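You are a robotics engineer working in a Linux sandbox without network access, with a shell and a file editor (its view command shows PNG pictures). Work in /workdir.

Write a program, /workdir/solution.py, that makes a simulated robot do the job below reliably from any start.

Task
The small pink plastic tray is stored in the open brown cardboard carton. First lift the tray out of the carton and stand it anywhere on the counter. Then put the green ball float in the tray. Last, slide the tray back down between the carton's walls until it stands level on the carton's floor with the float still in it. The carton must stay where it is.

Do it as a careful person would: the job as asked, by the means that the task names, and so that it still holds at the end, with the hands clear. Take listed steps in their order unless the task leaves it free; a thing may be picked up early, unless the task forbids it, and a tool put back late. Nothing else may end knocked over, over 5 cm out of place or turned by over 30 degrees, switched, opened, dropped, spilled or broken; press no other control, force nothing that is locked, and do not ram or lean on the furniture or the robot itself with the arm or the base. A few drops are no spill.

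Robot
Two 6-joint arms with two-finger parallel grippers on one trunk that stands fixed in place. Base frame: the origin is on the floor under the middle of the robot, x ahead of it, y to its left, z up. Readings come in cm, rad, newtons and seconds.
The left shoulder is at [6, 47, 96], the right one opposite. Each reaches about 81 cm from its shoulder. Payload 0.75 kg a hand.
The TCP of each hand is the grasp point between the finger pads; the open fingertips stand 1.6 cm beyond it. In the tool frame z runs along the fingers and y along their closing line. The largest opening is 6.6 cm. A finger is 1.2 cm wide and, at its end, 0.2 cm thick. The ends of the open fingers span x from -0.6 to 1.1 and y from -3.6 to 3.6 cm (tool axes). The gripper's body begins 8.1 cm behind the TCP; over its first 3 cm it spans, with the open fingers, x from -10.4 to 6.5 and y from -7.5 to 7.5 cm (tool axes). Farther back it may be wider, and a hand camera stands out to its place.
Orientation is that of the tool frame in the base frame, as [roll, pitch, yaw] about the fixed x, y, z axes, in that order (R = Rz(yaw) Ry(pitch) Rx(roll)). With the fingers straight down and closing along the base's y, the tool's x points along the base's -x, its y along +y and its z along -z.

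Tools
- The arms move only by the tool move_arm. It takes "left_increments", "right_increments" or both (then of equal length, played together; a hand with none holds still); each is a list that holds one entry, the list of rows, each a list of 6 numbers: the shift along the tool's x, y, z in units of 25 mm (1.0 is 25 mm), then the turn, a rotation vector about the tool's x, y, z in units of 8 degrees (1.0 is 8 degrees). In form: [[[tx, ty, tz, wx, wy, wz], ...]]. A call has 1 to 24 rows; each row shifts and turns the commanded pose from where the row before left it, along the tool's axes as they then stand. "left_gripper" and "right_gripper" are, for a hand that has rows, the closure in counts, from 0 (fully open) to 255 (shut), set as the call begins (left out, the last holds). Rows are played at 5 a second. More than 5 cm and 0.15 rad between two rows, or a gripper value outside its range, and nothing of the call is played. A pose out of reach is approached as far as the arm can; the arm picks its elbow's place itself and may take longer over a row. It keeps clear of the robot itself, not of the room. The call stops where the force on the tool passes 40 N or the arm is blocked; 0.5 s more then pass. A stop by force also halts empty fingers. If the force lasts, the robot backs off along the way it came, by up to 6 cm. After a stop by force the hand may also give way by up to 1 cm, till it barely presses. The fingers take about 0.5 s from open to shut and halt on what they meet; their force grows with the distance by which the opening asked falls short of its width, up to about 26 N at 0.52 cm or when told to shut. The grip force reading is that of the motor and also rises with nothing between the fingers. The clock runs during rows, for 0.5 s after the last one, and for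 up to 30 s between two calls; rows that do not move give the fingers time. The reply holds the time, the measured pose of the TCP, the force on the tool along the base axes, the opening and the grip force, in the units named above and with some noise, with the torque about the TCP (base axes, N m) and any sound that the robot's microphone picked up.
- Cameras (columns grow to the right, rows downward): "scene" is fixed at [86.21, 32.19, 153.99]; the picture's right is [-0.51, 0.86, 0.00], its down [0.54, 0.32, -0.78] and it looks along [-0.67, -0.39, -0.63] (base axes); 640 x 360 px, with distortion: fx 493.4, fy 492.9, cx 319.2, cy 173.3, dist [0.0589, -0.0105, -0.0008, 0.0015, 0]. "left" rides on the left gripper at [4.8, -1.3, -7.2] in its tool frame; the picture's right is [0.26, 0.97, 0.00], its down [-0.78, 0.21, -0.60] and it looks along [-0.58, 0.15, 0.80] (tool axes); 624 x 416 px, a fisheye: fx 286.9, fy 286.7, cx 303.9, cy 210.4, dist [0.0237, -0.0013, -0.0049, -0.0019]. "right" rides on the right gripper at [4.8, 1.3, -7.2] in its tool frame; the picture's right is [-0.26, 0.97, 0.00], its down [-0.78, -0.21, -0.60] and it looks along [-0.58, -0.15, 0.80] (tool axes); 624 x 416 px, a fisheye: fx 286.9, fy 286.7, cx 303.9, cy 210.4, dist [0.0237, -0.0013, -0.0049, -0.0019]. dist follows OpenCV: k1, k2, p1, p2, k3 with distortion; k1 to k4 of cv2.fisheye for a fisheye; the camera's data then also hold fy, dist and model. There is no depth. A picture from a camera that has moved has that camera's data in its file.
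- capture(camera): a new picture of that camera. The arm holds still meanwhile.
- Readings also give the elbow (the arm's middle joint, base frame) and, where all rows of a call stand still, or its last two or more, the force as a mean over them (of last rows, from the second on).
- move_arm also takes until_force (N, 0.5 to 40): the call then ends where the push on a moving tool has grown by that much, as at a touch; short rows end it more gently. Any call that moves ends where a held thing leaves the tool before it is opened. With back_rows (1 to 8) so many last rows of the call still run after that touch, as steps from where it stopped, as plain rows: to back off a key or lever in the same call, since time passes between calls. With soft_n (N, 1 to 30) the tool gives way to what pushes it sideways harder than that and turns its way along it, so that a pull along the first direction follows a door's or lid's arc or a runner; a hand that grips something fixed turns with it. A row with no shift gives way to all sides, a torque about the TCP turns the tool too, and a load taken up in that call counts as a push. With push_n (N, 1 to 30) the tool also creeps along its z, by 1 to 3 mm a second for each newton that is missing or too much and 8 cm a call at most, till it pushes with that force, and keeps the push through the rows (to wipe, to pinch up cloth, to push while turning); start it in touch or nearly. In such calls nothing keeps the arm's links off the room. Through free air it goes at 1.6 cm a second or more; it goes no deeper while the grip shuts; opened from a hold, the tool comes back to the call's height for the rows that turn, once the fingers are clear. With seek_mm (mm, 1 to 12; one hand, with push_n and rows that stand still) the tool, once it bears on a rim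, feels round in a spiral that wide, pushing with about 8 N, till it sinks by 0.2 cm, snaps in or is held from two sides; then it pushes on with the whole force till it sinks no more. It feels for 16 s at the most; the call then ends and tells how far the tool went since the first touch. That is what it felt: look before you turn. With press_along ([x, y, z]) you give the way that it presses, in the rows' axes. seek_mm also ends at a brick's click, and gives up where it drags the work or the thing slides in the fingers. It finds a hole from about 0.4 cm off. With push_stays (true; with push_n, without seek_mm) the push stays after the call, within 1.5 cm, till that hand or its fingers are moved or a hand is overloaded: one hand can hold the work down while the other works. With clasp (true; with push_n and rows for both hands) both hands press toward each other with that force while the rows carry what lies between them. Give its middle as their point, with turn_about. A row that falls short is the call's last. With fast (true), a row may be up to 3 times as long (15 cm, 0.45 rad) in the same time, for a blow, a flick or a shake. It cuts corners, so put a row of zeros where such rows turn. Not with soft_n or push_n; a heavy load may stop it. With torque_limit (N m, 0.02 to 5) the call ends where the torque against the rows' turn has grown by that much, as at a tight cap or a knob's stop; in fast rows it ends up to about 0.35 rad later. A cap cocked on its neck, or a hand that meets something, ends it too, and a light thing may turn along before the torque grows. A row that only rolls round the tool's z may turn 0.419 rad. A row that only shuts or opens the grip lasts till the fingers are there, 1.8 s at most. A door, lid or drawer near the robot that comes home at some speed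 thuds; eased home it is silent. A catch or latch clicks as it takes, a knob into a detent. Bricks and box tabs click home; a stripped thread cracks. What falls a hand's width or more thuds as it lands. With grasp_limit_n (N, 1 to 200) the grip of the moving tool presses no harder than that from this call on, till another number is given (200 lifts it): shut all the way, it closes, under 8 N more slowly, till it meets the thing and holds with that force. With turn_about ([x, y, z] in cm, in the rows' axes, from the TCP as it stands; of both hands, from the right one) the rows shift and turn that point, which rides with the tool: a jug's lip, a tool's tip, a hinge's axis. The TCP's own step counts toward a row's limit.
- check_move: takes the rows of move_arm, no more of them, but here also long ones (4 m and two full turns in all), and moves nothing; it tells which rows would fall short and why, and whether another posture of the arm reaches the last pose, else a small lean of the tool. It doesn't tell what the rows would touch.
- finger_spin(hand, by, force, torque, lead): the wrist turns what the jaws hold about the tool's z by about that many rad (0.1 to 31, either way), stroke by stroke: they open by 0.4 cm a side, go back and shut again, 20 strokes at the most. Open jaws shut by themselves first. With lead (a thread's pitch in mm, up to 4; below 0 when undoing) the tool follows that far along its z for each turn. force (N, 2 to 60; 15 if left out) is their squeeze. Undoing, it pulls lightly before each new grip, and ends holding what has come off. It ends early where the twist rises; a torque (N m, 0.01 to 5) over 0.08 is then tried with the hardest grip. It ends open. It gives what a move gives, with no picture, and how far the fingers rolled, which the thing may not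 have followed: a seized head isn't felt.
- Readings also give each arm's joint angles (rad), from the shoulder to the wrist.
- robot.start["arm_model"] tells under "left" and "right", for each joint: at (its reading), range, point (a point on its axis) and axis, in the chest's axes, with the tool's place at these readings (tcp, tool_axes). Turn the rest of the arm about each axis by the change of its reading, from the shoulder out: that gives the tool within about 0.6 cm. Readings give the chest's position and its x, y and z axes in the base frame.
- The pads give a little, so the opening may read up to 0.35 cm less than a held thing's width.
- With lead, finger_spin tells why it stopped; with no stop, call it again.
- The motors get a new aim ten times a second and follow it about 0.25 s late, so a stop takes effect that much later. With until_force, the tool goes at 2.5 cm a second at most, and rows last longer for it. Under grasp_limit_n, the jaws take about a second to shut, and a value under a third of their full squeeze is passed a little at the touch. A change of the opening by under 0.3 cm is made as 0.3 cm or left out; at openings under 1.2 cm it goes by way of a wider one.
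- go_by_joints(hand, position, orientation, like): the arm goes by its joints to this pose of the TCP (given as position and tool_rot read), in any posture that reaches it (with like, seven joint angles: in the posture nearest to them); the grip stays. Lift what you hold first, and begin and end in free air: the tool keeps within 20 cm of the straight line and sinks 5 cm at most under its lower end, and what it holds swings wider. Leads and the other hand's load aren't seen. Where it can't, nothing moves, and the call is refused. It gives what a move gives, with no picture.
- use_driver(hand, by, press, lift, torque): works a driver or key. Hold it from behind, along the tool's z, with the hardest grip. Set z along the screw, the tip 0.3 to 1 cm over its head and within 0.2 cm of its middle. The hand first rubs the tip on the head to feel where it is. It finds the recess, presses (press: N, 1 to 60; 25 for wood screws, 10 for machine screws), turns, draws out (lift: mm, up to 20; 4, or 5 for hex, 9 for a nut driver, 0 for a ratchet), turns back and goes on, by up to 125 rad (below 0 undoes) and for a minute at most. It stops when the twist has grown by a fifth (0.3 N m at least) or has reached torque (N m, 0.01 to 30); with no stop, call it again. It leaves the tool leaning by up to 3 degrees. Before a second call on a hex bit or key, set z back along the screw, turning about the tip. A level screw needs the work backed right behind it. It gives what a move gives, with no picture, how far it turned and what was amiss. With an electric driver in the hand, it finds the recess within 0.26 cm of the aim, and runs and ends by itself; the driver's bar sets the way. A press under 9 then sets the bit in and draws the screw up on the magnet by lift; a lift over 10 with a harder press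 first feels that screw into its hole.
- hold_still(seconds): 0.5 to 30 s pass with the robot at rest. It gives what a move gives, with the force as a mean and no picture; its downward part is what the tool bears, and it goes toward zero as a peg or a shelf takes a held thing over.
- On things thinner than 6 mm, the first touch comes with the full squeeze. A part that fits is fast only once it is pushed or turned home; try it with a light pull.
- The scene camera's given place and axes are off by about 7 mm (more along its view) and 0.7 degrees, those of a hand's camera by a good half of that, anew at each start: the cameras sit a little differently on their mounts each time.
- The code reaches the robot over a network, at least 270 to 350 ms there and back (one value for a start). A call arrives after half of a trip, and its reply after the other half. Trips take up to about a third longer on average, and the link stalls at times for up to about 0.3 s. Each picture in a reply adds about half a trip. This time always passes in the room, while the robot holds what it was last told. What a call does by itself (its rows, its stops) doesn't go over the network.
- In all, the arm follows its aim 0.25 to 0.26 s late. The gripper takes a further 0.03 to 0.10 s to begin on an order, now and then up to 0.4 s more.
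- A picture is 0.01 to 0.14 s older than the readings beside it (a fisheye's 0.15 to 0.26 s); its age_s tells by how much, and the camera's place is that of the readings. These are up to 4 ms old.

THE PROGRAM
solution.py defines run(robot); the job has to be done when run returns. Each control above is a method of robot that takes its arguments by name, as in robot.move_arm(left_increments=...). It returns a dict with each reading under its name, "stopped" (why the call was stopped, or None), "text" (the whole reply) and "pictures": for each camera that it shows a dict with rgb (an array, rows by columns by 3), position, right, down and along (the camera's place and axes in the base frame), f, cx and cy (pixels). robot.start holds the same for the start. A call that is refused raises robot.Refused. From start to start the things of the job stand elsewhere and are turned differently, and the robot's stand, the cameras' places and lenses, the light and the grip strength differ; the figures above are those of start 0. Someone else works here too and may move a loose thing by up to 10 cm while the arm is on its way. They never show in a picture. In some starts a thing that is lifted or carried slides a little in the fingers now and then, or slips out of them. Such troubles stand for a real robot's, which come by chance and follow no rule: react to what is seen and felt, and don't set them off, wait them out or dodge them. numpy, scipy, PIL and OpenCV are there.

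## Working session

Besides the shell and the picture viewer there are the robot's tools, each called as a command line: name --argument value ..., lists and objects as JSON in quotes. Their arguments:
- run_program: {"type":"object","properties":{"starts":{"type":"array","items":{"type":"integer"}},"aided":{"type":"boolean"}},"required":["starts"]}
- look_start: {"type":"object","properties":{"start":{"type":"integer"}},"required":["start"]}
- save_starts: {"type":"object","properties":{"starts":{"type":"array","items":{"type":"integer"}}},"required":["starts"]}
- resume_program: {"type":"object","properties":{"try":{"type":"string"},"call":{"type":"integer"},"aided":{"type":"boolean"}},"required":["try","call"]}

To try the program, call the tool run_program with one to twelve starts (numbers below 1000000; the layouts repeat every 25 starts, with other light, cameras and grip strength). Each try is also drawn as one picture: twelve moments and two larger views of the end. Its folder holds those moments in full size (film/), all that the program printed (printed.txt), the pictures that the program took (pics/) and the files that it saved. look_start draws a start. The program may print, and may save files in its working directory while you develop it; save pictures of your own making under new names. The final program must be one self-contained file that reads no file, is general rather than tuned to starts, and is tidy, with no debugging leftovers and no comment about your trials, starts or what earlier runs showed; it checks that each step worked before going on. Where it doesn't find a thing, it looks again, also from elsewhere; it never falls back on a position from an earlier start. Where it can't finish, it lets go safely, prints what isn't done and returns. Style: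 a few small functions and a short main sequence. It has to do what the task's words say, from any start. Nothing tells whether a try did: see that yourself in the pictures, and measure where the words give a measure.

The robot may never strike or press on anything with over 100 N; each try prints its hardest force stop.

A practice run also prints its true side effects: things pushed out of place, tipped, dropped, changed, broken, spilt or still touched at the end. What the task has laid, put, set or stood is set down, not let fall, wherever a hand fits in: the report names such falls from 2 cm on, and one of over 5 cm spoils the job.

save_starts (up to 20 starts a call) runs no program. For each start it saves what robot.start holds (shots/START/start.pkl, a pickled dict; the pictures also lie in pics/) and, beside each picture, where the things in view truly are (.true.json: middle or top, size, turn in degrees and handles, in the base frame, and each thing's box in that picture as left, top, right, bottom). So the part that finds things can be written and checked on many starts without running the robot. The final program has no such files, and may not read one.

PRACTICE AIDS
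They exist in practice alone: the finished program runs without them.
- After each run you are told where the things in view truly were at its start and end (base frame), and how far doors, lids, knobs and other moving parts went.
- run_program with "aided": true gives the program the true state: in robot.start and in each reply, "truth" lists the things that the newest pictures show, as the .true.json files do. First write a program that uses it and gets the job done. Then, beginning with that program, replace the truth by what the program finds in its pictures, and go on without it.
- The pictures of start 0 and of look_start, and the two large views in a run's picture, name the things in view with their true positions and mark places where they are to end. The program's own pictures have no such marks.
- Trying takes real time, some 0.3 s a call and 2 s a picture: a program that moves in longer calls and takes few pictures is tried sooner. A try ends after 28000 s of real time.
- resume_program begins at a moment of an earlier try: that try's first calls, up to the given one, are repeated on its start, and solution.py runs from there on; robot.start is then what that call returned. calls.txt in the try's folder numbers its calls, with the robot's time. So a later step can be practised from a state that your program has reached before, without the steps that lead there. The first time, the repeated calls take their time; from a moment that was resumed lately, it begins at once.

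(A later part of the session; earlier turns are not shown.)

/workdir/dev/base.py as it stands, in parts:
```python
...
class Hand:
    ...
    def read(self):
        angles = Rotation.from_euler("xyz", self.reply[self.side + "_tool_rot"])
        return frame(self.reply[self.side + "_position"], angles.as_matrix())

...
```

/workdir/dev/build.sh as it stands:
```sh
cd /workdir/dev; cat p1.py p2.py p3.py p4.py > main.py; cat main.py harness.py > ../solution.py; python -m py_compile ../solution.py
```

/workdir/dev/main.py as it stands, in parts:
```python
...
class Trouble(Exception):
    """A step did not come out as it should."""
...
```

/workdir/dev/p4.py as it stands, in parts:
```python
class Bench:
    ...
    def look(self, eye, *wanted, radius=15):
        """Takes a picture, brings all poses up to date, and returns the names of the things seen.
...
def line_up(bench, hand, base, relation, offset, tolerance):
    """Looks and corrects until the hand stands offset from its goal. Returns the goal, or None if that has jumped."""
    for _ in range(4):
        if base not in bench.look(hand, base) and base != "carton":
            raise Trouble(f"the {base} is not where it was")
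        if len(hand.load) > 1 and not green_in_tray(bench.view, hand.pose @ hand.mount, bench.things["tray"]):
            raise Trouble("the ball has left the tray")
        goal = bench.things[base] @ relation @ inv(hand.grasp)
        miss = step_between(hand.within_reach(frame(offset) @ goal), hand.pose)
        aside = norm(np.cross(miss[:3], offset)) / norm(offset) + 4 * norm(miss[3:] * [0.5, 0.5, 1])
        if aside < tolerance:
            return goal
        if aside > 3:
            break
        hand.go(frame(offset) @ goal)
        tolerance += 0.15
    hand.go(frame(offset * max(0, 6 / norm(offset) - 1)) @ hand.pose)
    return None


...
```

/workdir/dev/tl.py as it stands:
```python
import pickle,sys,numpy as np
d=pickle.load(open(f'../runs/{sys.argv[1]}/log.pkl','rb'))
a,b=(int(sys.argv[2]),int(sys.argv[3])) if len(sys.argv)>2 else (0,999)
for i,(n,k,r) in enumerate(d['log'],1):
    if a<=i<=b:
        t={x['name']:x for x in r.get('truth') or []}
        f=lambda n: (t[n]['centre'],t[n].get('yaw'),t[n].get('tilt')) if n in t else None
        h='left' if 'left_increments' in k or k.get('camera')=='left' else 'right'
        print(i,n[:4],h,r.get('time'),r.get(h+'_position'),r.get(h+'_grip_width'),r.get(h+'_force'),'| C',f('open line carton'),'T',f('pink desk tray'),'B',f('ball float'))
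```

```bash
cd /workdir/dev && sed -n '/\[3[0-9]\]/,$p' ../runs/036_start44/trace.txt | cut -c1-200 | head -150
```

```text
[30] grip left 4 -> 4.03
[31] look left off [-2.28 -0.27 -0.13] [-0.9 -0.8  0.7] edge -9.4
      carton seen [(116, 116)] [44.44 11.7  92.  ] -0.5
      tray   seen [(194, 203)] [ -2.67 -17.54   1.83] yaw -9.9 tilt 0.4  ERR [-0.07 -0.14  0.03] true yaw -10.0 tilt 0
      ball   seen [(61, 75), (61, 75), 3, (61, 75)] [  7.76 -15.81   2.15]  ERR [ 0.36 -0.21  0.05]
[33] go left x2 [ 31.98  30.56 111.99] az 0 lean 0 err [ 0.26 -0.05 -0.41] spare 11.9 open 4.03
== fill_tray
== pick_up ball
[34] grip right 6.6 -> 6.59
== approach ball
[36] go right x2 [ 50.84 -10.43 100.65] az 79 lean 45 err [ 0.03 -0.   -0.69] spare 9.2 open 6.59
[37] look right off [-2.26 -1.05 -0.26] [-1.   0.3 -0.2] edge -9.4
      carton seen [(30, 61), (62, 62)] [44.44 11.7  92.  ] -0.5
      tray   ---- [(11, 102), (13, 91), 8, (32, 111)]
      ball   seen [(84, 104), (84, 104), 3, (84, 104)] [  7.46 -15.79   2.13]  ERR [ 0.06 -0.19  0.03]
[39] go right x2 [ 50.54 -10.4  100.63] az 79 lean 45 err [0.18 0.08 0.02] spare 7.3 open 6.59
[40] look right off [-2.18 -0.71 -0.63] [-1.1 -0.1 -0. ] edge -9.4
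      carton seen [(61, 68)] [44.44 11.7  92.  ] -0.5
      tray   ---- [(2, 78), (2, 78)]
      ball   seen [(84, 98)] [  7.48 -15.35   1.82]  ERR [ 0.08  0.25 -0.28]
[42] go right x2 [51.31 -6.14 96.43] az 79 lean 45 err [-0.09  0.1  -0.01] spare 6.0 open 6.59
[43] look right off [-2.21 -0.92 -0.34] [-0.7  0.3  0.2] edge -9.4
      carton seen [(56, 57)] [44.44 11.7  92.  ] -0.5
      tray   ---- [(0, 93), (0, 93)]
      ball   seen [(128, 144)] [  7.4  -15.71   2.05]  ERR [-0.   -0.11 -0.05]
[44] go right x1 [51.7  -4.07 94.19] az 79 lean 45 err [-0.1  -0.17  0.04] spare 5.1 open 6.59
[45] grip right 0 -> 3.85
[46] grip right 0 -> 3.85
[47] go right x1 [51.67 -4.07 96.21] az 79 lean 45 err [ 0.01 -0.09 -0.85] spare 4.8 open 3.85
[48] look right off [-2.21 -0.92 -0.34] [-0.7  0.3  0.2] edge -9.4
      carton ---- [(10, 14), (10, 14), 8, (12, 14)]
      tray   ---- [(0, 82), (0, 82)]
      ball   seen [(133, 157), (133, 157)] [  7.42 -15.88   3.53] inhand [ 0.3  -0.02 -0.  ] [0. 0. 0.]  ERR [-0.08 -0.18 -0.07]
== approach tray
[49] go right x1 [51.75 -4.03 99.  ] az 79 lean 45 err [ 0.05  0.   -0.16] spare 3.7 open 3.85
[51] go right x2 [41.81 -6.22 99.  ] az -1 lean 30 err [-0.09  0.07 -0.61] spare 6.0 open 3.85
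[52] look right off [-2.1  -1.03 -0.27] [1.2 0.2 1.2] edge -9.4
      carton seen [(34, 52), (34, 52), 8, (35, 51)] [44.44 11.7  92.  ] -0.5
      tray   ---- [(23, 207), (25, 200), 8, (100, 188)]
      ball   seen [(134, 157)] [ -2.69 -17.96   6.33] inhand [ 0.29 -0.02  0.01] [0. 0. 0.]  ERR [-0.19 -0.16 -0.27]
>>> Trouble: the tray is not where it was.
== free_hands
[54] go left x2 [ 31.98  30.56 111.99] az 0 lean 0 err [ 0.18 -0.06 -0.26] spare 11.9 open 4.03
[56] go right x2 [41.85 -6.23 99.  ] az -6 lean 29 err [-0.11 -0.   -0.28] spare 5.7 open 3.85
[57] go right x1 [51.72 -3.87 99.  ] az 79 lean 45 err [ 0.21 -0.03 -0.09] spare 3.4 open 3.74
[58] go right x1 [51.72 -3.87 94.26] az 79 lean 45 err [-0.04 -0.03 -0.22] spare 4.7 open 3.74
== let_go
[59] grip right 4.9 -> 4.96
[60] go right x1 [50.57 -8.74 98.95] az 79 lean 45 err [ 0.1  -0.07 -0.09] spare 6.7 open 4.96
[61] grip right 6.6 -> 6.59
[62] look right off [-2.2  -0.76 -0.54] [-0.9 -0.2  0. ] edge -9.4
      carton seen [(67, 68)] [44.44 11.7  92.  ] -0.5
      tray   ---- [(0, 107), (5, 108)]
      ball   seen [(86, 102), (86, 102), 3, (86, 102)] [  7.34 -15.28   1.9 ]  ERR [ 0.04  0.12 -0.2 ]
[64] go right x2 [ 31.98 -30.54 111.99] az 0 lean 0 err [-0.18  0.07  0.07] spare 11.2 open 6.59
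== survey
[65] look scene off [-0.5   0.26  1.61] [-1.  -0.3  0.5] edge -9.4
      carton seen [(106, 106)] [44.44 11.7  92.  ] -0.5
      tray   seen [(75, 76), (75, 76), 6, (75, 76)] [ -3.09 -26.71   1.81] yaw -9.8 tilt 2.1  ERR [ 0.31 -0.01  0.01] true yaw -10.0 tilt 0
      ball   seen [(54, 54)] [  7.17 -15.34   1.87]  ERR [-0.13  0.06 -0.23]
[67] go right x2 [ 31.98 -30.54 111.99] az 0 lean 0 err [-0.17 -0.1   0.16] spare 11.2 open 6.59
[69] go left x2 [ 31.98  30.56 111.99] az 0 lean 0 err [-0.11  0.17 -0.09] spare 11.9 open 4.03
== fill_tray
== pick_up ball
[70] grip right 6.6 -> 6.59
== approach ball
[72] go right x2 [ 50.33  -9.96 100.38] az 80 lean 45 err [-0.09 -0.12 -0.45] spare 7.2 open 6.59
[73] look right off [-2.19 -1.1  -0.22] [-1.   0.5 -0. ] edge -9.4
      carton seen [(91, 99)] [44.44 11.7  92.  ] -0.5
      tray   seen [(45, 45)] [ -3.5  -27.1    1.78] yaw -10.6 tilt 0.6  ERR [-0.1  -0.4  -0.02] true yaw -10.0 tilt 0
      ball   seen [(85, 99)] [  7.33 -15.65   2.12]  ERR [ 0.03 -0.25  0.02]
[75] go right x2 [51.18 -6.45 96.74] az 80 lean 45 err [-0.16 -0.18 -0.36] spare 6.1 open 6.59
[76] look right off [-2.24 -1.11 -0.17] [-0.7  0.5  0.2] edge -9.4
      carton seen [(81, 88)] [44.44 11.7  92.  ] -0.5
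      tray   seen [(18, 19)] [ -3.6  -27.13   1.81] yaw -11.8 tilt 0.5  ERR [-0.2  -0.43  0.01] true yaw -10.0 tilt 0
      ball   seen [(123, 144)] [  7.27 -15.78   2.19]  ERR [-0.03 -0.38  0.09]
[78] go right x2 [51.57 -4.15 94.33] az 80 lean 45 err [-0.1   0.06 -0.48] spare 5.1 open 6.59
[79] grip right 0 -> 3.74
[80] grip right 0 -> 3.74
[81] go right x1 [51.43 -4.05 95.81] az 80 lean 45 err [ 0.05  0.03 -0.45] spare 4.7 open 3.74
[82] look right off [-2.16 -1.06 -0.16] [-0.6  1.1  0.1] edge -9.4
      carton seen [(44, 57), (44, 57), 8, (43, 60)] [44.44 11.7  92.  ] -0.5
      tray   ---- [(0, 0), (0, 0)]
      ball   seen [(127, 153), (127, 153)] [  7.27 -15.69   3.81] inhand [-0.13 -0.02 -0.38] [0. 0. 0.]  ERR [-0.03 -0.29  0.11]
== approach tray
[83] go right x1 [51.59 -3.88 99.5 ] az 80 lean 44 err [0.09 0.04 0.04] spare 3.4 open 3.74
[85] go right x2 [ 40.54 -15.76  99.5 ] az -8 lean 20 err [-0.24  0.01 -0.55] spare 10.6 open 3.74
[86] look right off [-2.16 -1.06 -0.16] [-0.6  1.1  0.1] edge -9.4
      carton ---- [(14, 14), (13, 13)]
      tray   seen [(145, 183), (145, 183), 8, (145, 183)] [ -3.54 -26.72   1.57] yaw -9.0 tilt 2.2  ERR [-0.14 -0.02 -0.23] true yaw -10.0 tilt 0
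      ball   seen [(129, 153), (129, 153)] [ -3.92 -27.46   7.39] inhand [-0.1  -0.02 -0.42] [0. 0. 0.]  ERR [-0.12 -0.26 -0.11]
[87] go right x1 [ 40.66 -15.37  99.21] az 1 lean 20 err [-0.12 -0.13 -0.02] spare 11.2 open 3.74
[88] look right off [-2.14 -1.14 -0.25] [0.9 1.3 0.4] edge -9.4
      carton seen [(19, 22)] [44.44 11.7  92.  ] -0.5
      tray   seen [(170, 192)] [ -3.54 -26.93   1.52] yaw -9.9 tilt 0.7  ERR [-0.14 -0.23 -0.28] true yaw -10.0 tilt 0
      ball   seen [(127, 153), (127, 153)] [ -3.66 -27.3    7.54] inhand [-0.1  -0.02 -0.41] [0. 0. 0.]  ERR [-0.06 -0.4  -0.16]
[89] go right x1 [ 40.65 -15.58  94.99] az -4 lean 20 err [-0.08 -0.28  0.15] spare 13.0 open 3.74
[90] look right off [-2.14 -1.14 -0.25] [0.9 1.3 0.4] edge -9.4
      carton ---- [(0, 0), (0, 0)]
      tray   seen [(84, 186), (84, 186), 8, (88, 188)] [ -3.45 -26.98   1.34] yaw -10.3 tilt 0.7  ERR [-0.05 -0.28 -0.46] true yaw -10.0 tilt 0
      ball   seen [(119, 147), (119, 147)] [ -3.52 -27.67   3.34] inhand [-0.18 -0.06 -0.35] [0. 0. 0.]  ERR [-0.02 -0.37 -0.26]
[91] go right x1 [ 40.64 -15.58  93.34] az -4 lean 20 err [ 0.06 -0.14  0.74] spare 13.6 open 3.74
== let_go
[92] grip right 4.9 -> 4.92
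[93] go right x1 [ 38.23 -15.51 100.63] az -5 lean 21 err [ 0.    0.39 -0.66] spare 12.1 open 4.92
[94] grip right 6.6 -> 6.59
[95] look right off [-2.13 -1.15 -0.24] [1.  1.2 0.6] edge -9.4
      carton seen [(25, 26)] [44.44 11.7  92.  ] -0.5
      tray   seen [(156, 173)] [ -3.44 -26.89   1.5 ] yaw -10.1 tilt 0.5  ERR [-0.14 -0.29 -0.3 ] true yaw -10.0 tilt 0
      ball   seen [(88, 98)] [ -3.5  -27.04   2.23]  ERR [-0.   -0.34 -0.27]
[97] go right x2 [ 31.98 -30.54 111.99] az 0 lean 0 err [-0.09 -0.3   0.02] spare 11.8 open 6.59
== return_tray
== pick_up tray
[98] grip left 1.4 -> 1.33
== approach tray
[99] go left x1 [ 35.42  -9.83 102.16] az -10 lean 38 err [-0.09 -0.12 -0.22] spare -1.3 open 1.33
[100] look left off [-2.39 -0.36 -0.3 ] [-0.7 -0.6  0.8] edge -9.4
      carton seen [(61, 61)] [44.44 11.7  92.  ] -0.5
      tray   seen [(159, 184)] [ -3.34 -26.86   1.8 ] yaw -10.1 tilt 0.3  ERR [-0.04 -0.26  0.  ] true yaw -10.0 tilt 0
      ball   seen [(74, 74)] [ -3.42 -27.03   2.47]  ERR [ 0.08 -0.33 -0.03]
[102] go left x2 [ 35.51  -9.78 102.41] az -11 lean 38 err [0.26 0.06 0.06] spare -1.2 open 1.33
[103] look left off [-2.39 -0.35 -0.27] [-0.7 -0.6  0.9] edge -9.4
      carton seen [(64, 64)] [44.44 11.7  92.  ] -0.5
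      tray   seen [(153, 168)] [ -3.36 -26.84   1.79] yaw -10.0 tilt 0.3  ERR [-0.06 -0.24 -0.01] true yaw -10.0 tilt 0
      ball   seen [(75, 75)] [ -3.43 -27.     2.46]  ERR [ 0.07 -0.3  -0.04]
[105] go left x2 [ 38.8  -10.34  98.05] az -11 lean 38 err [0.04 0.07 0.21] spare -1.4 open 1.33
[106] look left off [-2.37 -0.38 -0.28] [-0.6 -0.6  1. ] edge -9.4
      carton seen [(42, 42)] [44.44 11.7  92.  ] -0.5
      tray   seen [(170, 197)] [ -3.41 -26.87   1.82] yaw -10.1 tilt 0.4  ERR [-0.11 -0.27  0.02] true yaw -10.0 tilt 0
      ball   seen [(75, 77)] [ -3.46 -27.08   2.47]  ERR [ 0.04 -0.38 -0.03]
[107] go left x1 [ 40.88 -10.73  95.3 ] az -11 lean 38 err [-0.1   0.12  0.03] spare -1.8 open 1.33
[108] grip left 0 -> 0.37
[109] grip left 0 -> 0.37
[110] go left x1 [ 41.02 -10.7   97.15] az -21 lean 44 err [ 0.01  0.17 -0.58] spare 0.7 open 0.33
[111] look left off [-2.37 -0.37 -0.27] [-0.4 -0.5  1. ] edge -9.4
      carton seen [(34, 34)] [44.44 11.7  92.  ] -0.5
      tray   seen [(129, 156), (128, 155)] [ -3.57 -26.73   3.74] yaw -15.7 tilt 5.3 inhand [ 1.57 -4.25  2.78] [-0.2 13.5  0.3]  ERR [-0.07 -0.13  0.04] true yaw -15.0 tilt 5
      ball   ---- [(1, 8), (5, 5)]
== approach carton
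[113] go left x2 [ 41.11 -10.59 102.5 ] az -22 lean 44 err [ 0.17 -0.05  1.04] spare -0.9 open 0.33
[115] go left x2 [ 44.69  15.72 102.5 ] az -1 lean 44 err [-0.09  0.25 -0.14] spare 14.2 open 0.33
[116] look left off [-2.37 -0.23 -0.17] [-0.8 -0.7  0.9] edge -9.4
      carton seen [(31, 31)] [44.44 11.7  92.  ] -0.5
      tray   seen [(132, 157), (132, 157)] [0.88 0.23 9.23] yaw 0.7 tilt 0.7 inhand [ 1.63 -4.2   2.61] [-0.3 14.1  0.1]  ERR [-0.52  0.23 -0.07] true yaw 1.0 tilt 0
      ball   ---- [(9, 9), (8, 8)]
[117] go left x1 [ 44.84  15.67 102.42] az -1 lean 44 err [ 0.08 -0.09  0.29] spare 14.3 open 0.33
[118] look left off [-2.37 -0.25 -0.18] [-0.7 -0.6  1. ] edge -9.4
      carton seen [(34, 34)] [44.44 11.7  92.  ] -0.5
      tray   seen [(135, 157)] [ 1.15 -0.35  9.6 ] yaw -0.0 tilt 0.3 inhand [ 1.63 -4.18  2.59] [-0.3 14.2  0. ]  ERR [-0.45  0.25 -0.1 ] true yaw 0.0 tilt 1
      ball   ---- [(9, 9), (9, 9)]
```

View /workdir/runs/036_start44/film.png

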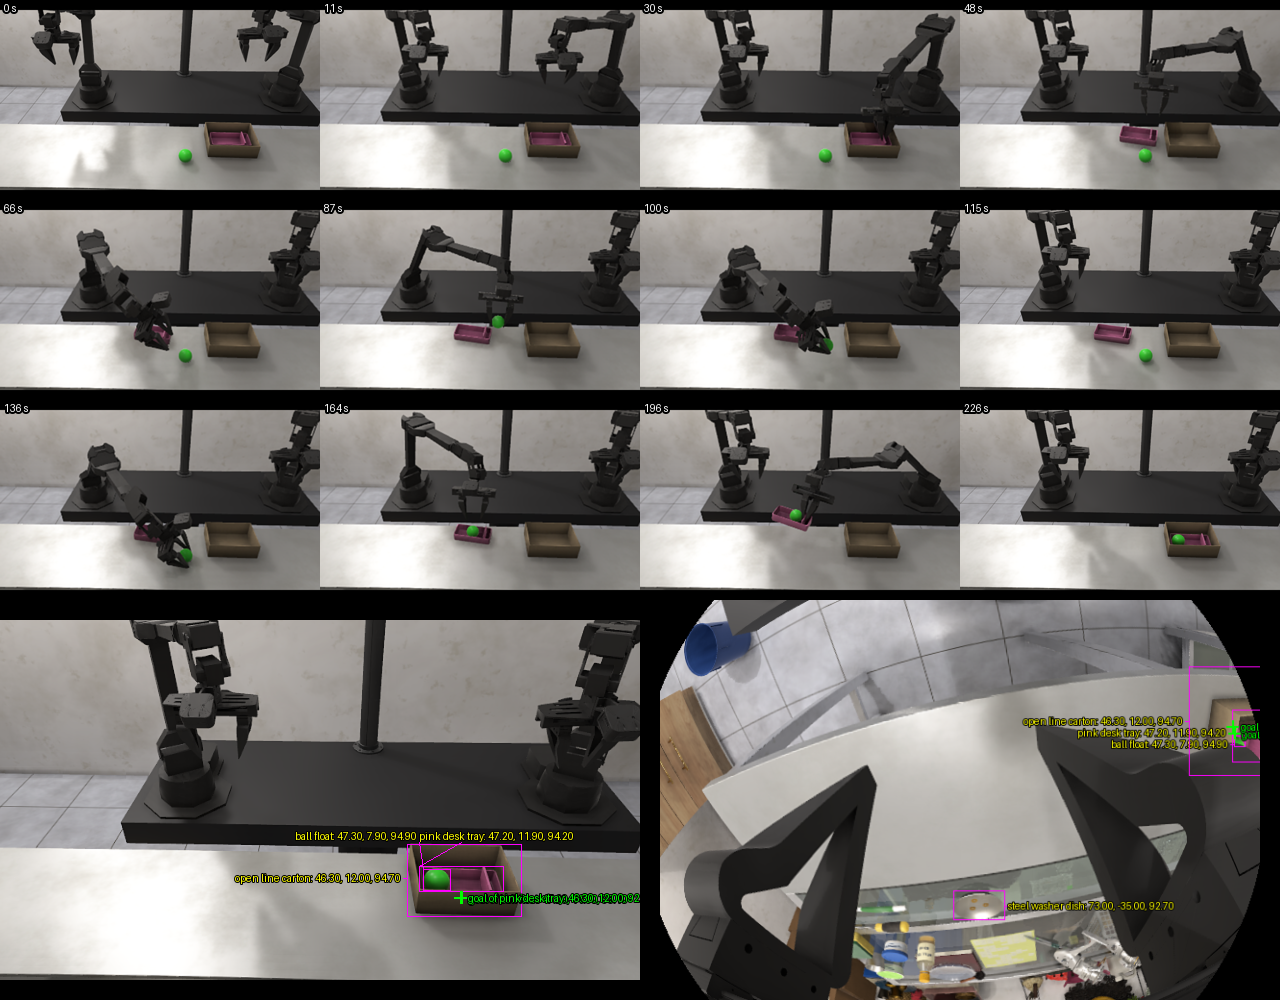

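```bash
cd /workdir/dev && python - <<'E'
s=open('p4.py').read()
old='''        if base not in bench.look(hand, base) and base != "carton":
            raise Trouble(f"the {base} is not where it was")
'''
new='''        if base not in bench.look(hand, base) and base != "carton":
            if base in bench.look(bench.scene, base):
                break
            raise Trouble(f"the {base} is not where it was")
'''
assert old in s or new in s
open('p4.py','w').write(s.replace(old,new))
E
sh build.sh; grep -n "SQUEEZE =\|BALL_SEAT =" p1.py
```

```text
133:TOUCH, SQUEEZE = 7, {"tray": 14, "ball": 15}
138:BALL_SEAT = [0, -0.4, TRAY_FLOOR + BALL_RADIUS]
```

run_program --starts '[50,52,53,54,55,56,57,58,59,60,61,62]' --aided true

```text
start 50: the program ran to its end; ended at 145 s after 85 calls; force stops 0; side effects: none; picture: runs/037_start50/film.png
truly, at the start (base frame, cm): pink desk tray middle [45.9, 12.0, 94.2], turned -90.0 degrees; glass counter top [81.5, 0.0, 92.0], turned -90.0 degrees; ball float middle [51.5, -6.8, 94.1], turned -26.0 degrees; line carton top [45.9, 12.0, 92.4], turned 0.0 degrees; open line carton middle [45.9, 12.0, 94.7], turned 0.0 degrees
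truly, at the end (base frame, cm): pink desk tray middle [46.1, 11.8, 94.2], turned -90.0 degrees; ball float middle [45.5, 9.4, 94.9], turned -81.0 degrees; line carton top [45.9, 12.0, 92.4], turned 0.0 degrees; open line carton middle [45.9, 12.0, 94.7], turned 0.0 degrees; steel washer dish middle [73.0, -35.0, 92.7], turned -90.0 degrees
[85] Done: the tray stands in the carton with the ball in it.

start 52: the program ran to its end; ended at 154 s after 84 calls; force stops 0; side effects: none; picture: runs/037_start52/film.png
truly, at the start (base frame, cm): pink desk tray middle [49.9, 12.0, 94.2], turned -90.0 degrees; ball float middle [56.2, -5.9, 94.1], turned -148.0 degrees; line carton top [49.9, 12.0, 92.4], turned 0.0 degrees; open line carton middle [49.9, 12.0, 94.7], turned 0.0 degrees; toothbrush middle [66.0, -58.0, 92.8], turned -93.0 degrees; brass shim washer middle [66.6, -35.4, 92.4], turned -90.0 degrees
truly, at the end (base frame, cm): pink desk tray middle [50.1, 12.1, 94.2], turned -90.0 degrees; ball float middle [49.8, 11.7, 94.9], turned 178.0 degrees; line carton top [49.9, 12.0, 92.4], turned 0.0 degrees; open line carton middle [49.9, 12.0, 94.7], turned 0.0 degrees; brass shim washer middle [66.6, -35.4, 92.4], turned -90.0 degrees; steel washer dish middle [68.0, -35.0, 92.7], turned -90.0 degrees; brass shim washer middle [69.2, -36.2, 92.4], turned -90.0 degrees
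truly, parts that move: small reel bail turns from 0 (shut) to 140 (open) degrees: -0 at the start, -0 to -0 on the way, -0 at the end; big reel rotor turns from 0 (shut) to 360 (open) degrees: -5.2 at the start, -5.2 to -5.2 on the way, -5.2 at the end; big reel bail turns from 0 (shut) to 140 (open) degrees: -0 at the start, -0 to -0 on the way, -0 at the end
[84] Done: the tray stands in the carton with the ball in it.

start 53: the program ran to its end; ended at 157 s after 86 calls; force stops 0; side effects: none; picture: runs/037_start53/film.png
truly, at the start (base frame, cm): pink desk tray middle [50.3, 2.0, 94.2], turned -90.0 degrees; glass counter top [76.5, -10.0, 92.0], turned -90.0 degrees; ball float middle [52.1, -13.5, 94.1], turned -156.0 degrees; line carton top [50.3, 2.0, 92.4], turned 0.0 degrees; open line carton middle [50.3, 2.0, 94.7], turned 0.0 degrees
truly, at the end (base frame, cm): pink desk tray middle [50.3, 1.9, 94.2], turned -90.0 degrees; ball float middle [49.8, -2.2, 94.9], turned -155.0 degrees; line carton top [50.3, 2.0, 92.4], turned 0.0 degrees; open line carton middle [50.3, 2.0, 94.7], turned 0.0 degrees; steel washer dish middle [68.0, -45.0, 92.7], turned -90.0 degrees
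[86] Done: the tray stands in the carton with the ball in it.

start 54: the program ran to its end; ended at 154 s after 92 calls; force stops 0; side effects: none; picture: runs/037_start54/film.png
truly, at the start (base frame, cm): pink desk tray middle [40.1, 12.0, 94.2], turned -90.0 degrees; glass counter top [76.5, 0.0, 92.0], turned -90.0 degrees; ball float middle [48.5, -6.7, 94.1], turned -136.0 degrees; line carton top [40.1, 12.0, 92.4], turned 0.0 degrees; open line carton middle [40.1, 12.0, 94.7], turned 0.0 degrees
truly, at the end (base frame, cm): pink desk tray middle [40.1, 11.9, 94.2], turned -90.0 degrees; ball float middle [40.0, 9.8, 94.9], turned -121.0 degrees; line carton top [40.1, 12.0, 92.4], turned 0.0 degrees; open line carton middle [40.1, 12.0, 94.7], turned 0.0 degrees; steel washer dish middle [68.0, -35.0, 92.7], turned -90.0 degrees
truly, parts that move: big reel bail turns from 0 (shut) to 140 (open) degrees: -0 at the start, -0 to -0 on the way, -0 at the end; small reel bail turns from 0 (shut) to 140 (open) degrees: -0 at the start, -0 to -0 on the way, -0 at the end
[92] Done: the tray stands in the carton with the ball in it.

start 55: the program ran to its end; ended at 173 s after 98 calls; force stops 0; side effects: none; picture: runs/037_start55/film.png
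truly, at the start (base frame, cm): pink desk tray middle [42.9, 12.0, 94.2], turned -90.0 degrees; glass counter top [81.5, 0.0, 92.0], turned -90.0 degrees; ball float middle [48.4, -4.0, 94.1], turned 63.0 degrees; line carton top [42.9, 12.0, 92.4], turned 0.0 degrees; open line carton middle [42.9, 12.0, 94.7], turned 0.0 degrees
truly, at the end (base frame, cm): pink desk tray middle [43.0, 11.6, 94.2], turned -91.0 degrees; ball float middle [43.2, 11.4, 94.9], turned 35.0 degrees; line carton top [42.9, 12.0, 92.4], turned 0.0 degrees; open line carton middle [42.9, 12.0, 94.7], turned 0.0 degrees; steel washer dish middle [73.0, -35.0, 92.7], turned -90.0 degrees
[98] Done: the tray stands in the carton with the ball in it.

start 56: the program ran to its end; ended at 162 s after 88 calls; force stops 2, the hardest at 40 N; side effects: none; picture: runs/037_start56/film.png
truly, at the start (base frame, cm): pink desk tray middle [45.9, 12.0, 94.2], turned -90.0 degrees; glass counter top [81.5, 0.0, 92.0], turned -90.0 degrees; ball float middle [48.1, -4.5, 94.1], turned 70.0 degrees; line carton top [45.9, 12.0, 92.4], turned 0.0 degrees; open line carton middle [45.9, 12.0, 94.7], turned 0.0 degrees
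truly, at the end (base frame, cm): pink desk tray middle [46.0, 11.7, 94.2], turned -90.0 degrees; ball float middle [45.7, 11.0, 94.9], turned 30.0 degrees; line carton top [45.9, 12.0, 92.4], turned 0.0 degrees; open line carton middle [45.9, 12.0, 94.7], turned 0.0 degrees
[39] STOPPED stopped in row 2 (left hand): the force on the tool passed its limit at 40 N (the readings are from after the 
[42] STOPPED stopped in row 3 (left hand): the force on the tool passed its limit at 40 N (the readings are from after the 
[88] Done: the tray stands in the carton with the ball in it.

start 57: the program ran to its end; ended at 159 s after 88 calls; force stops 0; side effects: none; picture: runs/037_start57/film.png
truly, at the start (base frame, cm): pink desk tray middle [42.1, 12.0, 94.2], turned -90.0 degrees; glass counter top [76.5, 0.0, 92.0], turned -90.0 degrees; ball float middle [45.1, -3.1, 94.1], turned 19.0 degrees; line carton top [42.1, 12.0, 92.4], turned 0.0 degrees; open line carton middle [42.1, 12.0, 94.7], turned 0.0 degrees; toothbrush middle [66.0, -58.0, 92.8], turned -93.0 degrees
truly, at the end (base frame, cm): pink desk tray middle [42.3, 11.9, 94.2], turned -90.0 degrees; ball float middle [42.4, 11.7, 94.9], turned -37.0 degrees; line carton top [42.1, 12.0, 92.4], turned 0.0 degrees; open line carton middle [42.1, 12.0, 94.7], turned 0.0 degrees; steel washer dish middle [68.0, -35.0, 92.7], turned -90.0 degrees
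[88] Done: the tray stands in the carton with the ball in it.

start 58: the program ran to its end; ended at 160 s after 88 calls; force stops 0; side effects: none; picture: runs/037_start58/film.png
truly, at the start (base frame, cm): pink desk tray middle [44.1, 12.0, 94.2], turned -90.0 degrees; glass counter top [81.5, 0.0, 92.0], turned -90.0 degrees; ball float middle [53.0, -3.1, 94.1], turned 172.0 degrees; line carton top [44.1, 12.0, 92.4], turned 0.0 degrees; open line carton middle [44.1, 12.0, 94.7], turned 0.0 degrees
truly, at the end (base frame, cm): pink desk tray middle [44.1, 11.7, 94.2], turned -90.0 degrees; glass counter top [81.5, 0.0, 92.0], turned -90.0 degrees; ball float middle [43.7, 11.1, 94.9], turned 117.0 degrees; line carton top [44.1, 12.0, 92.4], turned 0.0 degrees; open line carton middle [44.1, 12.0, 94.7], turned 0.0 degrees
[88] Done: the tray stands in the carton with the ball in it.

start 59: the program ran to its end; ended at 143 s after 86 calls; force stops 0; side effects: none; picture: runs/037_start59/film.png
truly, at the start (base frame, cm): pink desk tray middle [37.0, 17.0, 94.2], turned -90.0 degrees; glass counter top [76.5, 5.0, 92.0], turned -90.0 degrees; ball float middle [45.0, 1.4, 94.1], turned -135.0 degrees; line carton top [37.0, 17.0, 92.4], turned 0.0 degrees; open line carton middle [37.0, 17.0, 94.7], turned 0.0 degrees; toothbrush middle [66.0, -53.0, 92.8], turned -93.0 degrees
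truly, at the end (base frame, cm): pink desk tray middle [37.1, 16.7, 94.2], turned -90.0 degrees; ball float middle [37.2, 16.3, 94.9], turned -156.0 degrees; line carton top [37.0, 17.0, 92.4], turned 0.0 degrees; open line carton middle [37.0, 17.0, 94.7], turned 0.0 degrees; steel washer dish middle [68.0, -30.0, 92.7], turned -90.0 degrees; toothbrush middle [66.0, -53.0, 92.8], turned -93.0 degrees
[86] Done: the tray stands in the carton with the ball in it.

start 60: the program ran to its end; ended at 146 s after 79 calls; force stops 0; side effects: none; picture: runs/037_start60/film.png
truly, at the start (base frame, cm): pink desk tray middle [38.9, 7.0, 94.2], turned -90.0 degrees; glass counter top [71.5, -5.0, 92.0], turned -90.0 degrees; ball float middle [44.9, -10.6, 94.1], turned -120.0 degrees; line carton top [38.9, 7.0, 92.4], turned 0.0 degrees; open line carton middle [38.9, 7.0, 94.7], turned 0.0 degrees
truly, at the end (base frame, cm): pink desk tray middle [39.1, 6.5, 94.2], turned -90.0 degrees; ball float middle [39.2, 6.1, 94.9], turned -155.0 degrees; line carton top [38.9, 7.0, 92.4], turned 0.0 degrees; open line carton middle [38.9, 7.0, 94.7], turned 0.0 degrees; brass shim washer middle [61.6, -40.4, 92.4], turned -90.0 degrees; steel washer dish middle [63.0, -40.0, 92.7], turned -90.0 degrees; brass shim washer middle [63.6, -38.6, 92.4], turned -90.0 degrees; brass shim washer middle [64.2, -41.2, 92.4], turned -90.0 degrees
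[79] Done: the tray stands in the carton with the ball in it.

start 61: the program ran to its end; ended at 171 s after 93 calls; force stops 0; side effects: none; picture: runs/037_start61/film.png
truly, at the start (base frame, cm): pink desk tray middle [44.5, 7.0, 94.2], turned -90.0 degrees; glass counter top [81.5, -5.0, 92.0], turned -90.0 degrees; ball float middle [49.1, -10.1, 94.1], turned -14.0 degrees; line carton top [44.5, 7.0, 92.4], turned 0.0 degrees; open line carton middle [44.5, 7.0, 94.7], turned 0.0 degrees
truly, at the end (base frame, cm): pink desk tray middle [44.9, 7.0, 94.2], turned -91.0 degrees; ball float middle [44.4, 6.6, 94.9], turned -47.0 degrees; line carton top [44.3, 7.0, 92.4], turned 0.0 degrees; open line carton middle [44.3, 7.0, 94.7], turned 0.0 degrees; steel washer dish middle [73.0, -40.0, 92.7], turned -90.0 degrees
[93] Done: the tray stands in the carton with the ball in it.

start 62: the program ran to its end; ended at 160 s after 94 calls; force stops 0; side effects: none; picture: runs/037_start62/film.png
truly, at the start (base frame, cm): pink desk tray middle [46.9, 7.0, 94.2], turned -90.0 degrees; glass counter top [81.5, -5.0, 92.0], turned -90.0 degrees; ball float middle [55.2, -9.3, 94.1], turned -63.0 degrees; line carton top [46.9, 7.0, 92.4], turned 0.0 degrees; open line carton middle [46.9, 7.0, 94.7], turned 0.0 degrees
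truly, at the end (base frame, cm): pink desk tray middle [47.5, 6.7, 94.2], turned -90.0 degrees; ball float middle [47.2, 6.4, 94.9], turned -90.0 degrees; line carton top [46.9, 7.0, 92.4], turned 0.0 degrees; open line carton middle [46.9, 7.0, 94.7], turned 0.0 degrees
[94] Done: the tray stands in the carton with the ball in it.
```

```bash
cd /workdir/dev && python tl.py 037_start56 33 46 | cut -c1-230; echo; python tl.py 036_start45 35 43 | cut -c1-230; echo; grep -n "^\[3[3-9]\] go\|^\[4[0-6]\] go" ../runs/037_start56/trace.txt ../runs/036_start45/trace.txt | cut -c1-160; echo; python tl.py 037_start61 | awk -F'|' '{split($2,a,"T"); if (a[1]!=p && a[1] !~ /None/) {print q; print $0; p=a[1]}; q=$0}' | cut -c1-230
```

```text
33 move left 64.2 [45.97, 16.0, 95.84] 0.34 [-3.1, 1.7, 2.9] | C ([45.9, 12.0, 94.7], 0.0, 0) T ([46.0, 12.0, 94.2], -90.0, 0) B ([47.7, -29.3, 94.2], 69.0, 1)
34 move left 65.9 [46.02, 16.04, 95.84] 0.32 [-0.5, 1.0, 5.4] | C ([45.9, 12.0, 94.7], 0.0, 0) T ([46.0, 12.1, 94.2], -90.0, 0) B ([47.7, -29.3, 94.2], 69.0, 1)
35 move left 67.4 [45.79, 16.16, 97.53] 0.32 [0.7, 1.2, -10.8] | C ([45.9, 12.0, 94.7], 0.0, 0) T ([45.8, 12.2, 95.9], -90.0, 1) B ([47.7, -29.3, 94.2], 69.0, 1)
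36 capt left None None None None | C ([45.9, 12.0, 94.7], 0.0, 0) T ([45.8, 12.2, 95.9], -90.0, 1) B ([47.7, -29.3, 94.2], 69.0, 1)
37 move left 70.4 [45.94, 15.98, 102.56] 0.32 [0.0, 1.0, -9.9] | C ([45.9, 12.0, 94.7], 0.0, 0) T ([45.9, 11.9, 100.9], -90.0, 1) B ([47.7, -29.3, 94.2], 69.0, 1)
38 move left 73.1 [44.58, -2.35, 102.65] 0.32 [-17.5, 30.1, -11.3] | C ([45.9, 12.0, 94.7], 0.0, 0) T ([43.7, -6.4, 101.2], -103.0, 1) B ([47.7, -29.3, 94.2], 69.0, 1)
39 move left 74.7 [44.85, -1.96, 102.12] 0.32 [-16.5, 27.7, -10.6] | C ([45.9, 12.0, 94.7], 0.0, 0) T ([44.0, -6.0, 100.6], -102.0, 0) B ([47.7, -29.3, 94.2], 70.0, 1)
40 move left 76.0 [44.67, -2.07, 101.86] 0.32 [10.9, -17.5, 3.9] | C ([45.9, 12.0, 94.7], 0.0, 0) T ([43.9, -6.1, 100.3], -102.0, 0) B ([47.7, -29.3, 94.2], 70.0, 1)
41 capt left None None None None | C ([45.9, 12.0, 94.7], 0.0, 0) T ([43.9, -6.1, 100.3], -102.0, 0) B ([47.7, -29.3, 94.2], 70.0, 1)
42 move left 78.4 [44.57, -2.0, 100.75] 0.32 [-15.3, 26.7, -10.0] | C ([45.9, 12.0, 94.7], 0.0, 0) T ([43.8, -6.0, 99.2], -102.0, 0) B ([47.7, -29.3, 94.2], 70.0, 1)
43 move left 80.2 [44.36, -1.86, 95.58] 0.32 [17.1, -30.5, 3.3] | C ([45.9, 12.0, 94.7], 0.0, 0) T ([43.7, -5.8, 94.0], -100.0, 1) B ([47.7, -29.3, 94.2], 70.0, 1)
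44 move left 81.5 [44.24, -1.93, 96.41] 0.32 [-0.7, 1.6, -9.2] | C ([45.9, 12.0, 94.7], 0.0, 0) T ([43.6, -5.9, 94.8], -100.0, 1) B ([47.7, -29.3, 94.2], 70.0, 1)
45 capt left None None None None | C ([45.9, 12.0, 94.7], 0.0, 0) T ([43.6, -5.9, 94.8], -100.0, 1) B ([47.7, -29.3, 94.2], 70.0, 1)
46 move left 83.7 [44.26, -1.84, 95.36] 0.32 [14.9, -30.3, 4.6] | C ([45.9, 12.0, 94.7], 0.0, 0) T ([43.6, -5.8, 93.8], -100.0, 0) B ([47.7, -29.3, 94.2], 70.0, 1)

35 capt left None None None None | C ([41.1, 12.0, 94.7], 0.0, 0) T ([41.1, 12.1, 96.1], -89.0, 0) B ([47.9, -30.3, 94.2], -149.0, 0)
36 move left 63.4 [40.76, 16.26, 102.6] 0.31 [0.3, -0.5, -10.5] | C ([41.1, 12.0, 94.7], 0.0, 0) T ([41.1, 11.9, 100.8], -90.0, 1) B ([47.9, -30.3, 94.2], -149.0, 0)
37 move left 66.2 [44.29, -2.29, 102.38] 0.31 [-17.4, 29.1, -12.0] | C ([41.1, 12.0, 94.7], 0.0, 0) T ([43.9, -6.6, 100.6], -101.0, 1) B ([47.9, -30.3, 94.2], -149.0, 0)
38 capt left None None None None | C ([41.1, 12.0, 94.7], 0.0, 0) T ([43.9, -6.7, 100.7], -101.0, 1) B ([47.9, -30.3, 94.2], -149.0, 0)
39 move left 68.3 [44.23, -2.25, 100.27] 0.31 [-18.2, 29.7, -10.0] | C ([41.1, 12.0, 94.7], 0.0, 0) T ([43.8, -6.6, 98.4], -100.0, 1) B ([47.9, -30.3, 94.2], -149.0, 0)
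40 move left 69.9 [44.07, -2.19, 96.28] 0.31 [14.9, -24.9, 5.0] | C ([41.1, 12.0, 94.7], 0.0, 0) T ([43.7, -6.5, 94.4], -100.0, 1) B ([47.9, -30.3, 94.2], -149.0, 0)
41 move left 71.2 [43.89, -2.14, 95.95] 0.31 [18.8, -33.3, 3.7] | C ([41.1, 12.0, 94.7], 0.0, 0) T ([43.5, -6.4, 93.8], -100.0, 0) B ([47.9, -30.3, 94.2], -149.0, 0)
42 capt left None None None None | C ([41.1, 12.0, 94.7], 0.0, 0) T ([43.5, -6.4, 93.8], -100.0, 0) B ([47.9, -30.3, 94.2], -149.0, 0)
43 move left 73.3 [43.96, -2.07, 96.03] 0.31 [17.4, -31.7, 6.4] | C ([41.1, 12.0, 94.7], 0.0, 0) T ([43.6, -6.3, 93.8], -100.0, 0) B ([47.9, -30.3, 94.2], -149.0, 0)

../runs/037_start56/trace.txt:60:[35] go left x1 [45.17 16.65 97.76] az 1 lean 31 err [-0.23  0.12 -0.31] spare 13.8 open 0.32
../runs/037_start56/trace.txt:66:[37] go left x1 [ 45.1   16.85 102.5 ] az 1 lean 30 err [ 0.11 -0.2  -0.04] spare 11.6 open 0.32
../runs/037_start56/trace.txt:68:[40] go left x3 [ 44.01  -1.3  102.5 ] az -10 lean 30 err [-0.07 -0.11 -0.74] spare 0.6 open 0.32
../runs/037_start56/trace.txt:74:[44] go left x3 [43.92 -1.29 96.48] az -10 lean 30 err [-0.02 -0.06 -0.14] spare 2.8 open 0.32
../runs/037_start56/trace.txt:79:[46] go left x1 [43.91 -1.29 94.98] az -10 lean 30 err [-0.09  0.07  0.29] spare 3.2 open 0.32
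../runs/036_start45/trace.txt:60:[34] go left x1 [39.27 16.66 97.6 ] az -0 lean 30 err [-0.05 -0.01 -0.17] spare 17.0 open 0.31
../runs/036_start45/trace.txt:66:[36] go left x1 [ 39.29  16.58 102.5 ] az 0 lean 30 err [-0.04 -0.08 -0.02] spare 14.4 open 0.31
../runs/036_start45/trace.txt:67:[37] go left x1 [ 42.76  -1.99 102.5 ] az -10 lean 30 err [ 0.01 -0.06 -0.24] spare 0.3 open 0.31
../runs/036_start45/trace.txt:73:[41] go left x3 [42.56 -1.98 96.68] az -10 lean 30 err [-0.05 -0.03 -0.92] spare 2.7 open 0.31
../runs/036_start45/trace.txt:78:[43] go left x1 [42.59 -1.98 95.51] az -10 lean 29 err [-0.01  0.    0.29] spare 2.9 open 0.31
../runs/036_start45/trace.txt:81:[45] go left x1 [ 39.2   -1.32 101.66] az -10 lean 30 err [ 0.15 -0.11  0.21] spare 2.9 open 1.33


1 capt right None None None None | C ([44.5, 7.0, 94.7], 0.0, 0) T ([44.5, 7.0, 94.2], -90.0, 0) B ([49.1, -10.1, 94.1], -14.0, 0)
88 move left 161.8 [44.83, 11.6, 94.94] 1.32 [-3.8, 1.2, 5.2] | C ([44.5, 7.0, 94.7], 0.0, 0) T ([45.3, 6.8, 94.2], -92.0, 0) B ([44.8, 6.5, 94.9], -48.0, 0)
89 move left 163.8 [40.44, 11.76, 100.31] 1.32 [3.0, -1.8, -7.4] | C ([44.3, 7.0, 94.7], 0.0, 0) T ([44.9, 7.0, 94.2], -91.0, 0) B ([44.4, 6.6, 94.9], -47.0, 0)
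```

```bash
cd /workdir/dev && cat slides.py; python slides.py 036 037 | cut -c1-200; for r in ../runs/03[67]*; do echo $r $(grep -c . $r/trace.txt) $(grep cpu $r/trace.txt) $(grep -o "spare -[0-9.]*" $r/trace.txt | sort -k2 -n | head -1); done
```

```text
import pickle,sys,glob,numpy as np
from scipy.spatial.transform import Rotation as Ro
for run in sorted(sum((glob.glob(f'../runs/{p}*') for p in sys.argv[1:]),[])):
    try: d=pickle.load(open(run+'/log.pkl','rb'))
    except Exception: continue
    out=[]; last={}
    for L in d['looks']:
        b=L['before']; h=b['name']
        if not b['load']: last.pop(h,None); continue
        n=next(iter(b['load'])); now=np.linalg.inv(L['rig'])@L['things'][n]
        if h not in last: out.append('B' if n=='ball' else 'TF'[len(b['load'])-1]); idx=len(out)-1
        else:
            prev,idx=last[h]; s=np.linalg.norm((now-prev)[:3,3]); a=np.degrees(Ro.from_matrix(now[:3,:3]@prev[:3,:3].T).magnitude())*(n=='tray')
            if s>.22 or a>2: out[idx]+=' [%d: %.1f %.0f]'%(L['call'],s,a)
        last[h]=(now,idx)
    print(run[8:],' | '.join(out))
036_start26 T | B | F
036_start42 T | B | F [80: 0.7 1]
036_start43 T | B | F
036_start44 T | B | B | F
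036_start45 B | T [38: 0.4 0] [42: 0.3 1] | F
036_start46 T [23: 0.8 2] | B | F
036_start47 B [52: 0.9 0] | T [40: 0.2 2] [42: 0.2 2] | F
036_start49 T | B | F
037_start50 T | B | F [77: 0.3 0]
037_start52 T | B | F
037_start53 T [23: 0.6 0] | B | F [77: 0.3 1]
037_start54 T | B | F
037_start55 B | T [47: 0.5 0] | F [88: 1.0 1]
037_start56 B | T | F [80: 0.4 0]
037_start57 T | B | F
037_start58 T | B | F
037_start59 T | B | F
037_start60 T | B | F
037_start61 B | T | F
037_start62 T | B | F
../runs/036_start26 156 cpu 11.5
../runs/036_start42 166 cpu 11.2
../runs/036_start43 162 cpu 12.3
../runs/036_start44 222 cpu 19.4 spare -1.8
../runs/036_start45 156 cpu 13.3
../runs/036_start46 151 cpu 12.9
../runs/036_start47 165 cpu 12.8 spare -0.4
../runs/036_start49 156 cpu 10.8
../runs/037_start50 161 cpu 12.4
../runs/037_start52 161 cpu 21.6
../runs/037_start53 166 cpu 21.5
../runs/037_start54 172 cpu 15.3
../runs/037_start55 176 cpu 20.0
../runs/037_start56 157 cpu 17.2
../runs/037_start57 171 cpu 19.8
../runs/037_start58 167 cpu 16.8
../runs/037_start59 161 cpu 17.0
../runs/037_start60 161 cpu 17.9
../runs/037_start61 165 cpu 21.1 spare -0.5
../runs/037_start62 176 cpu 12.9 spare -0.8
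```

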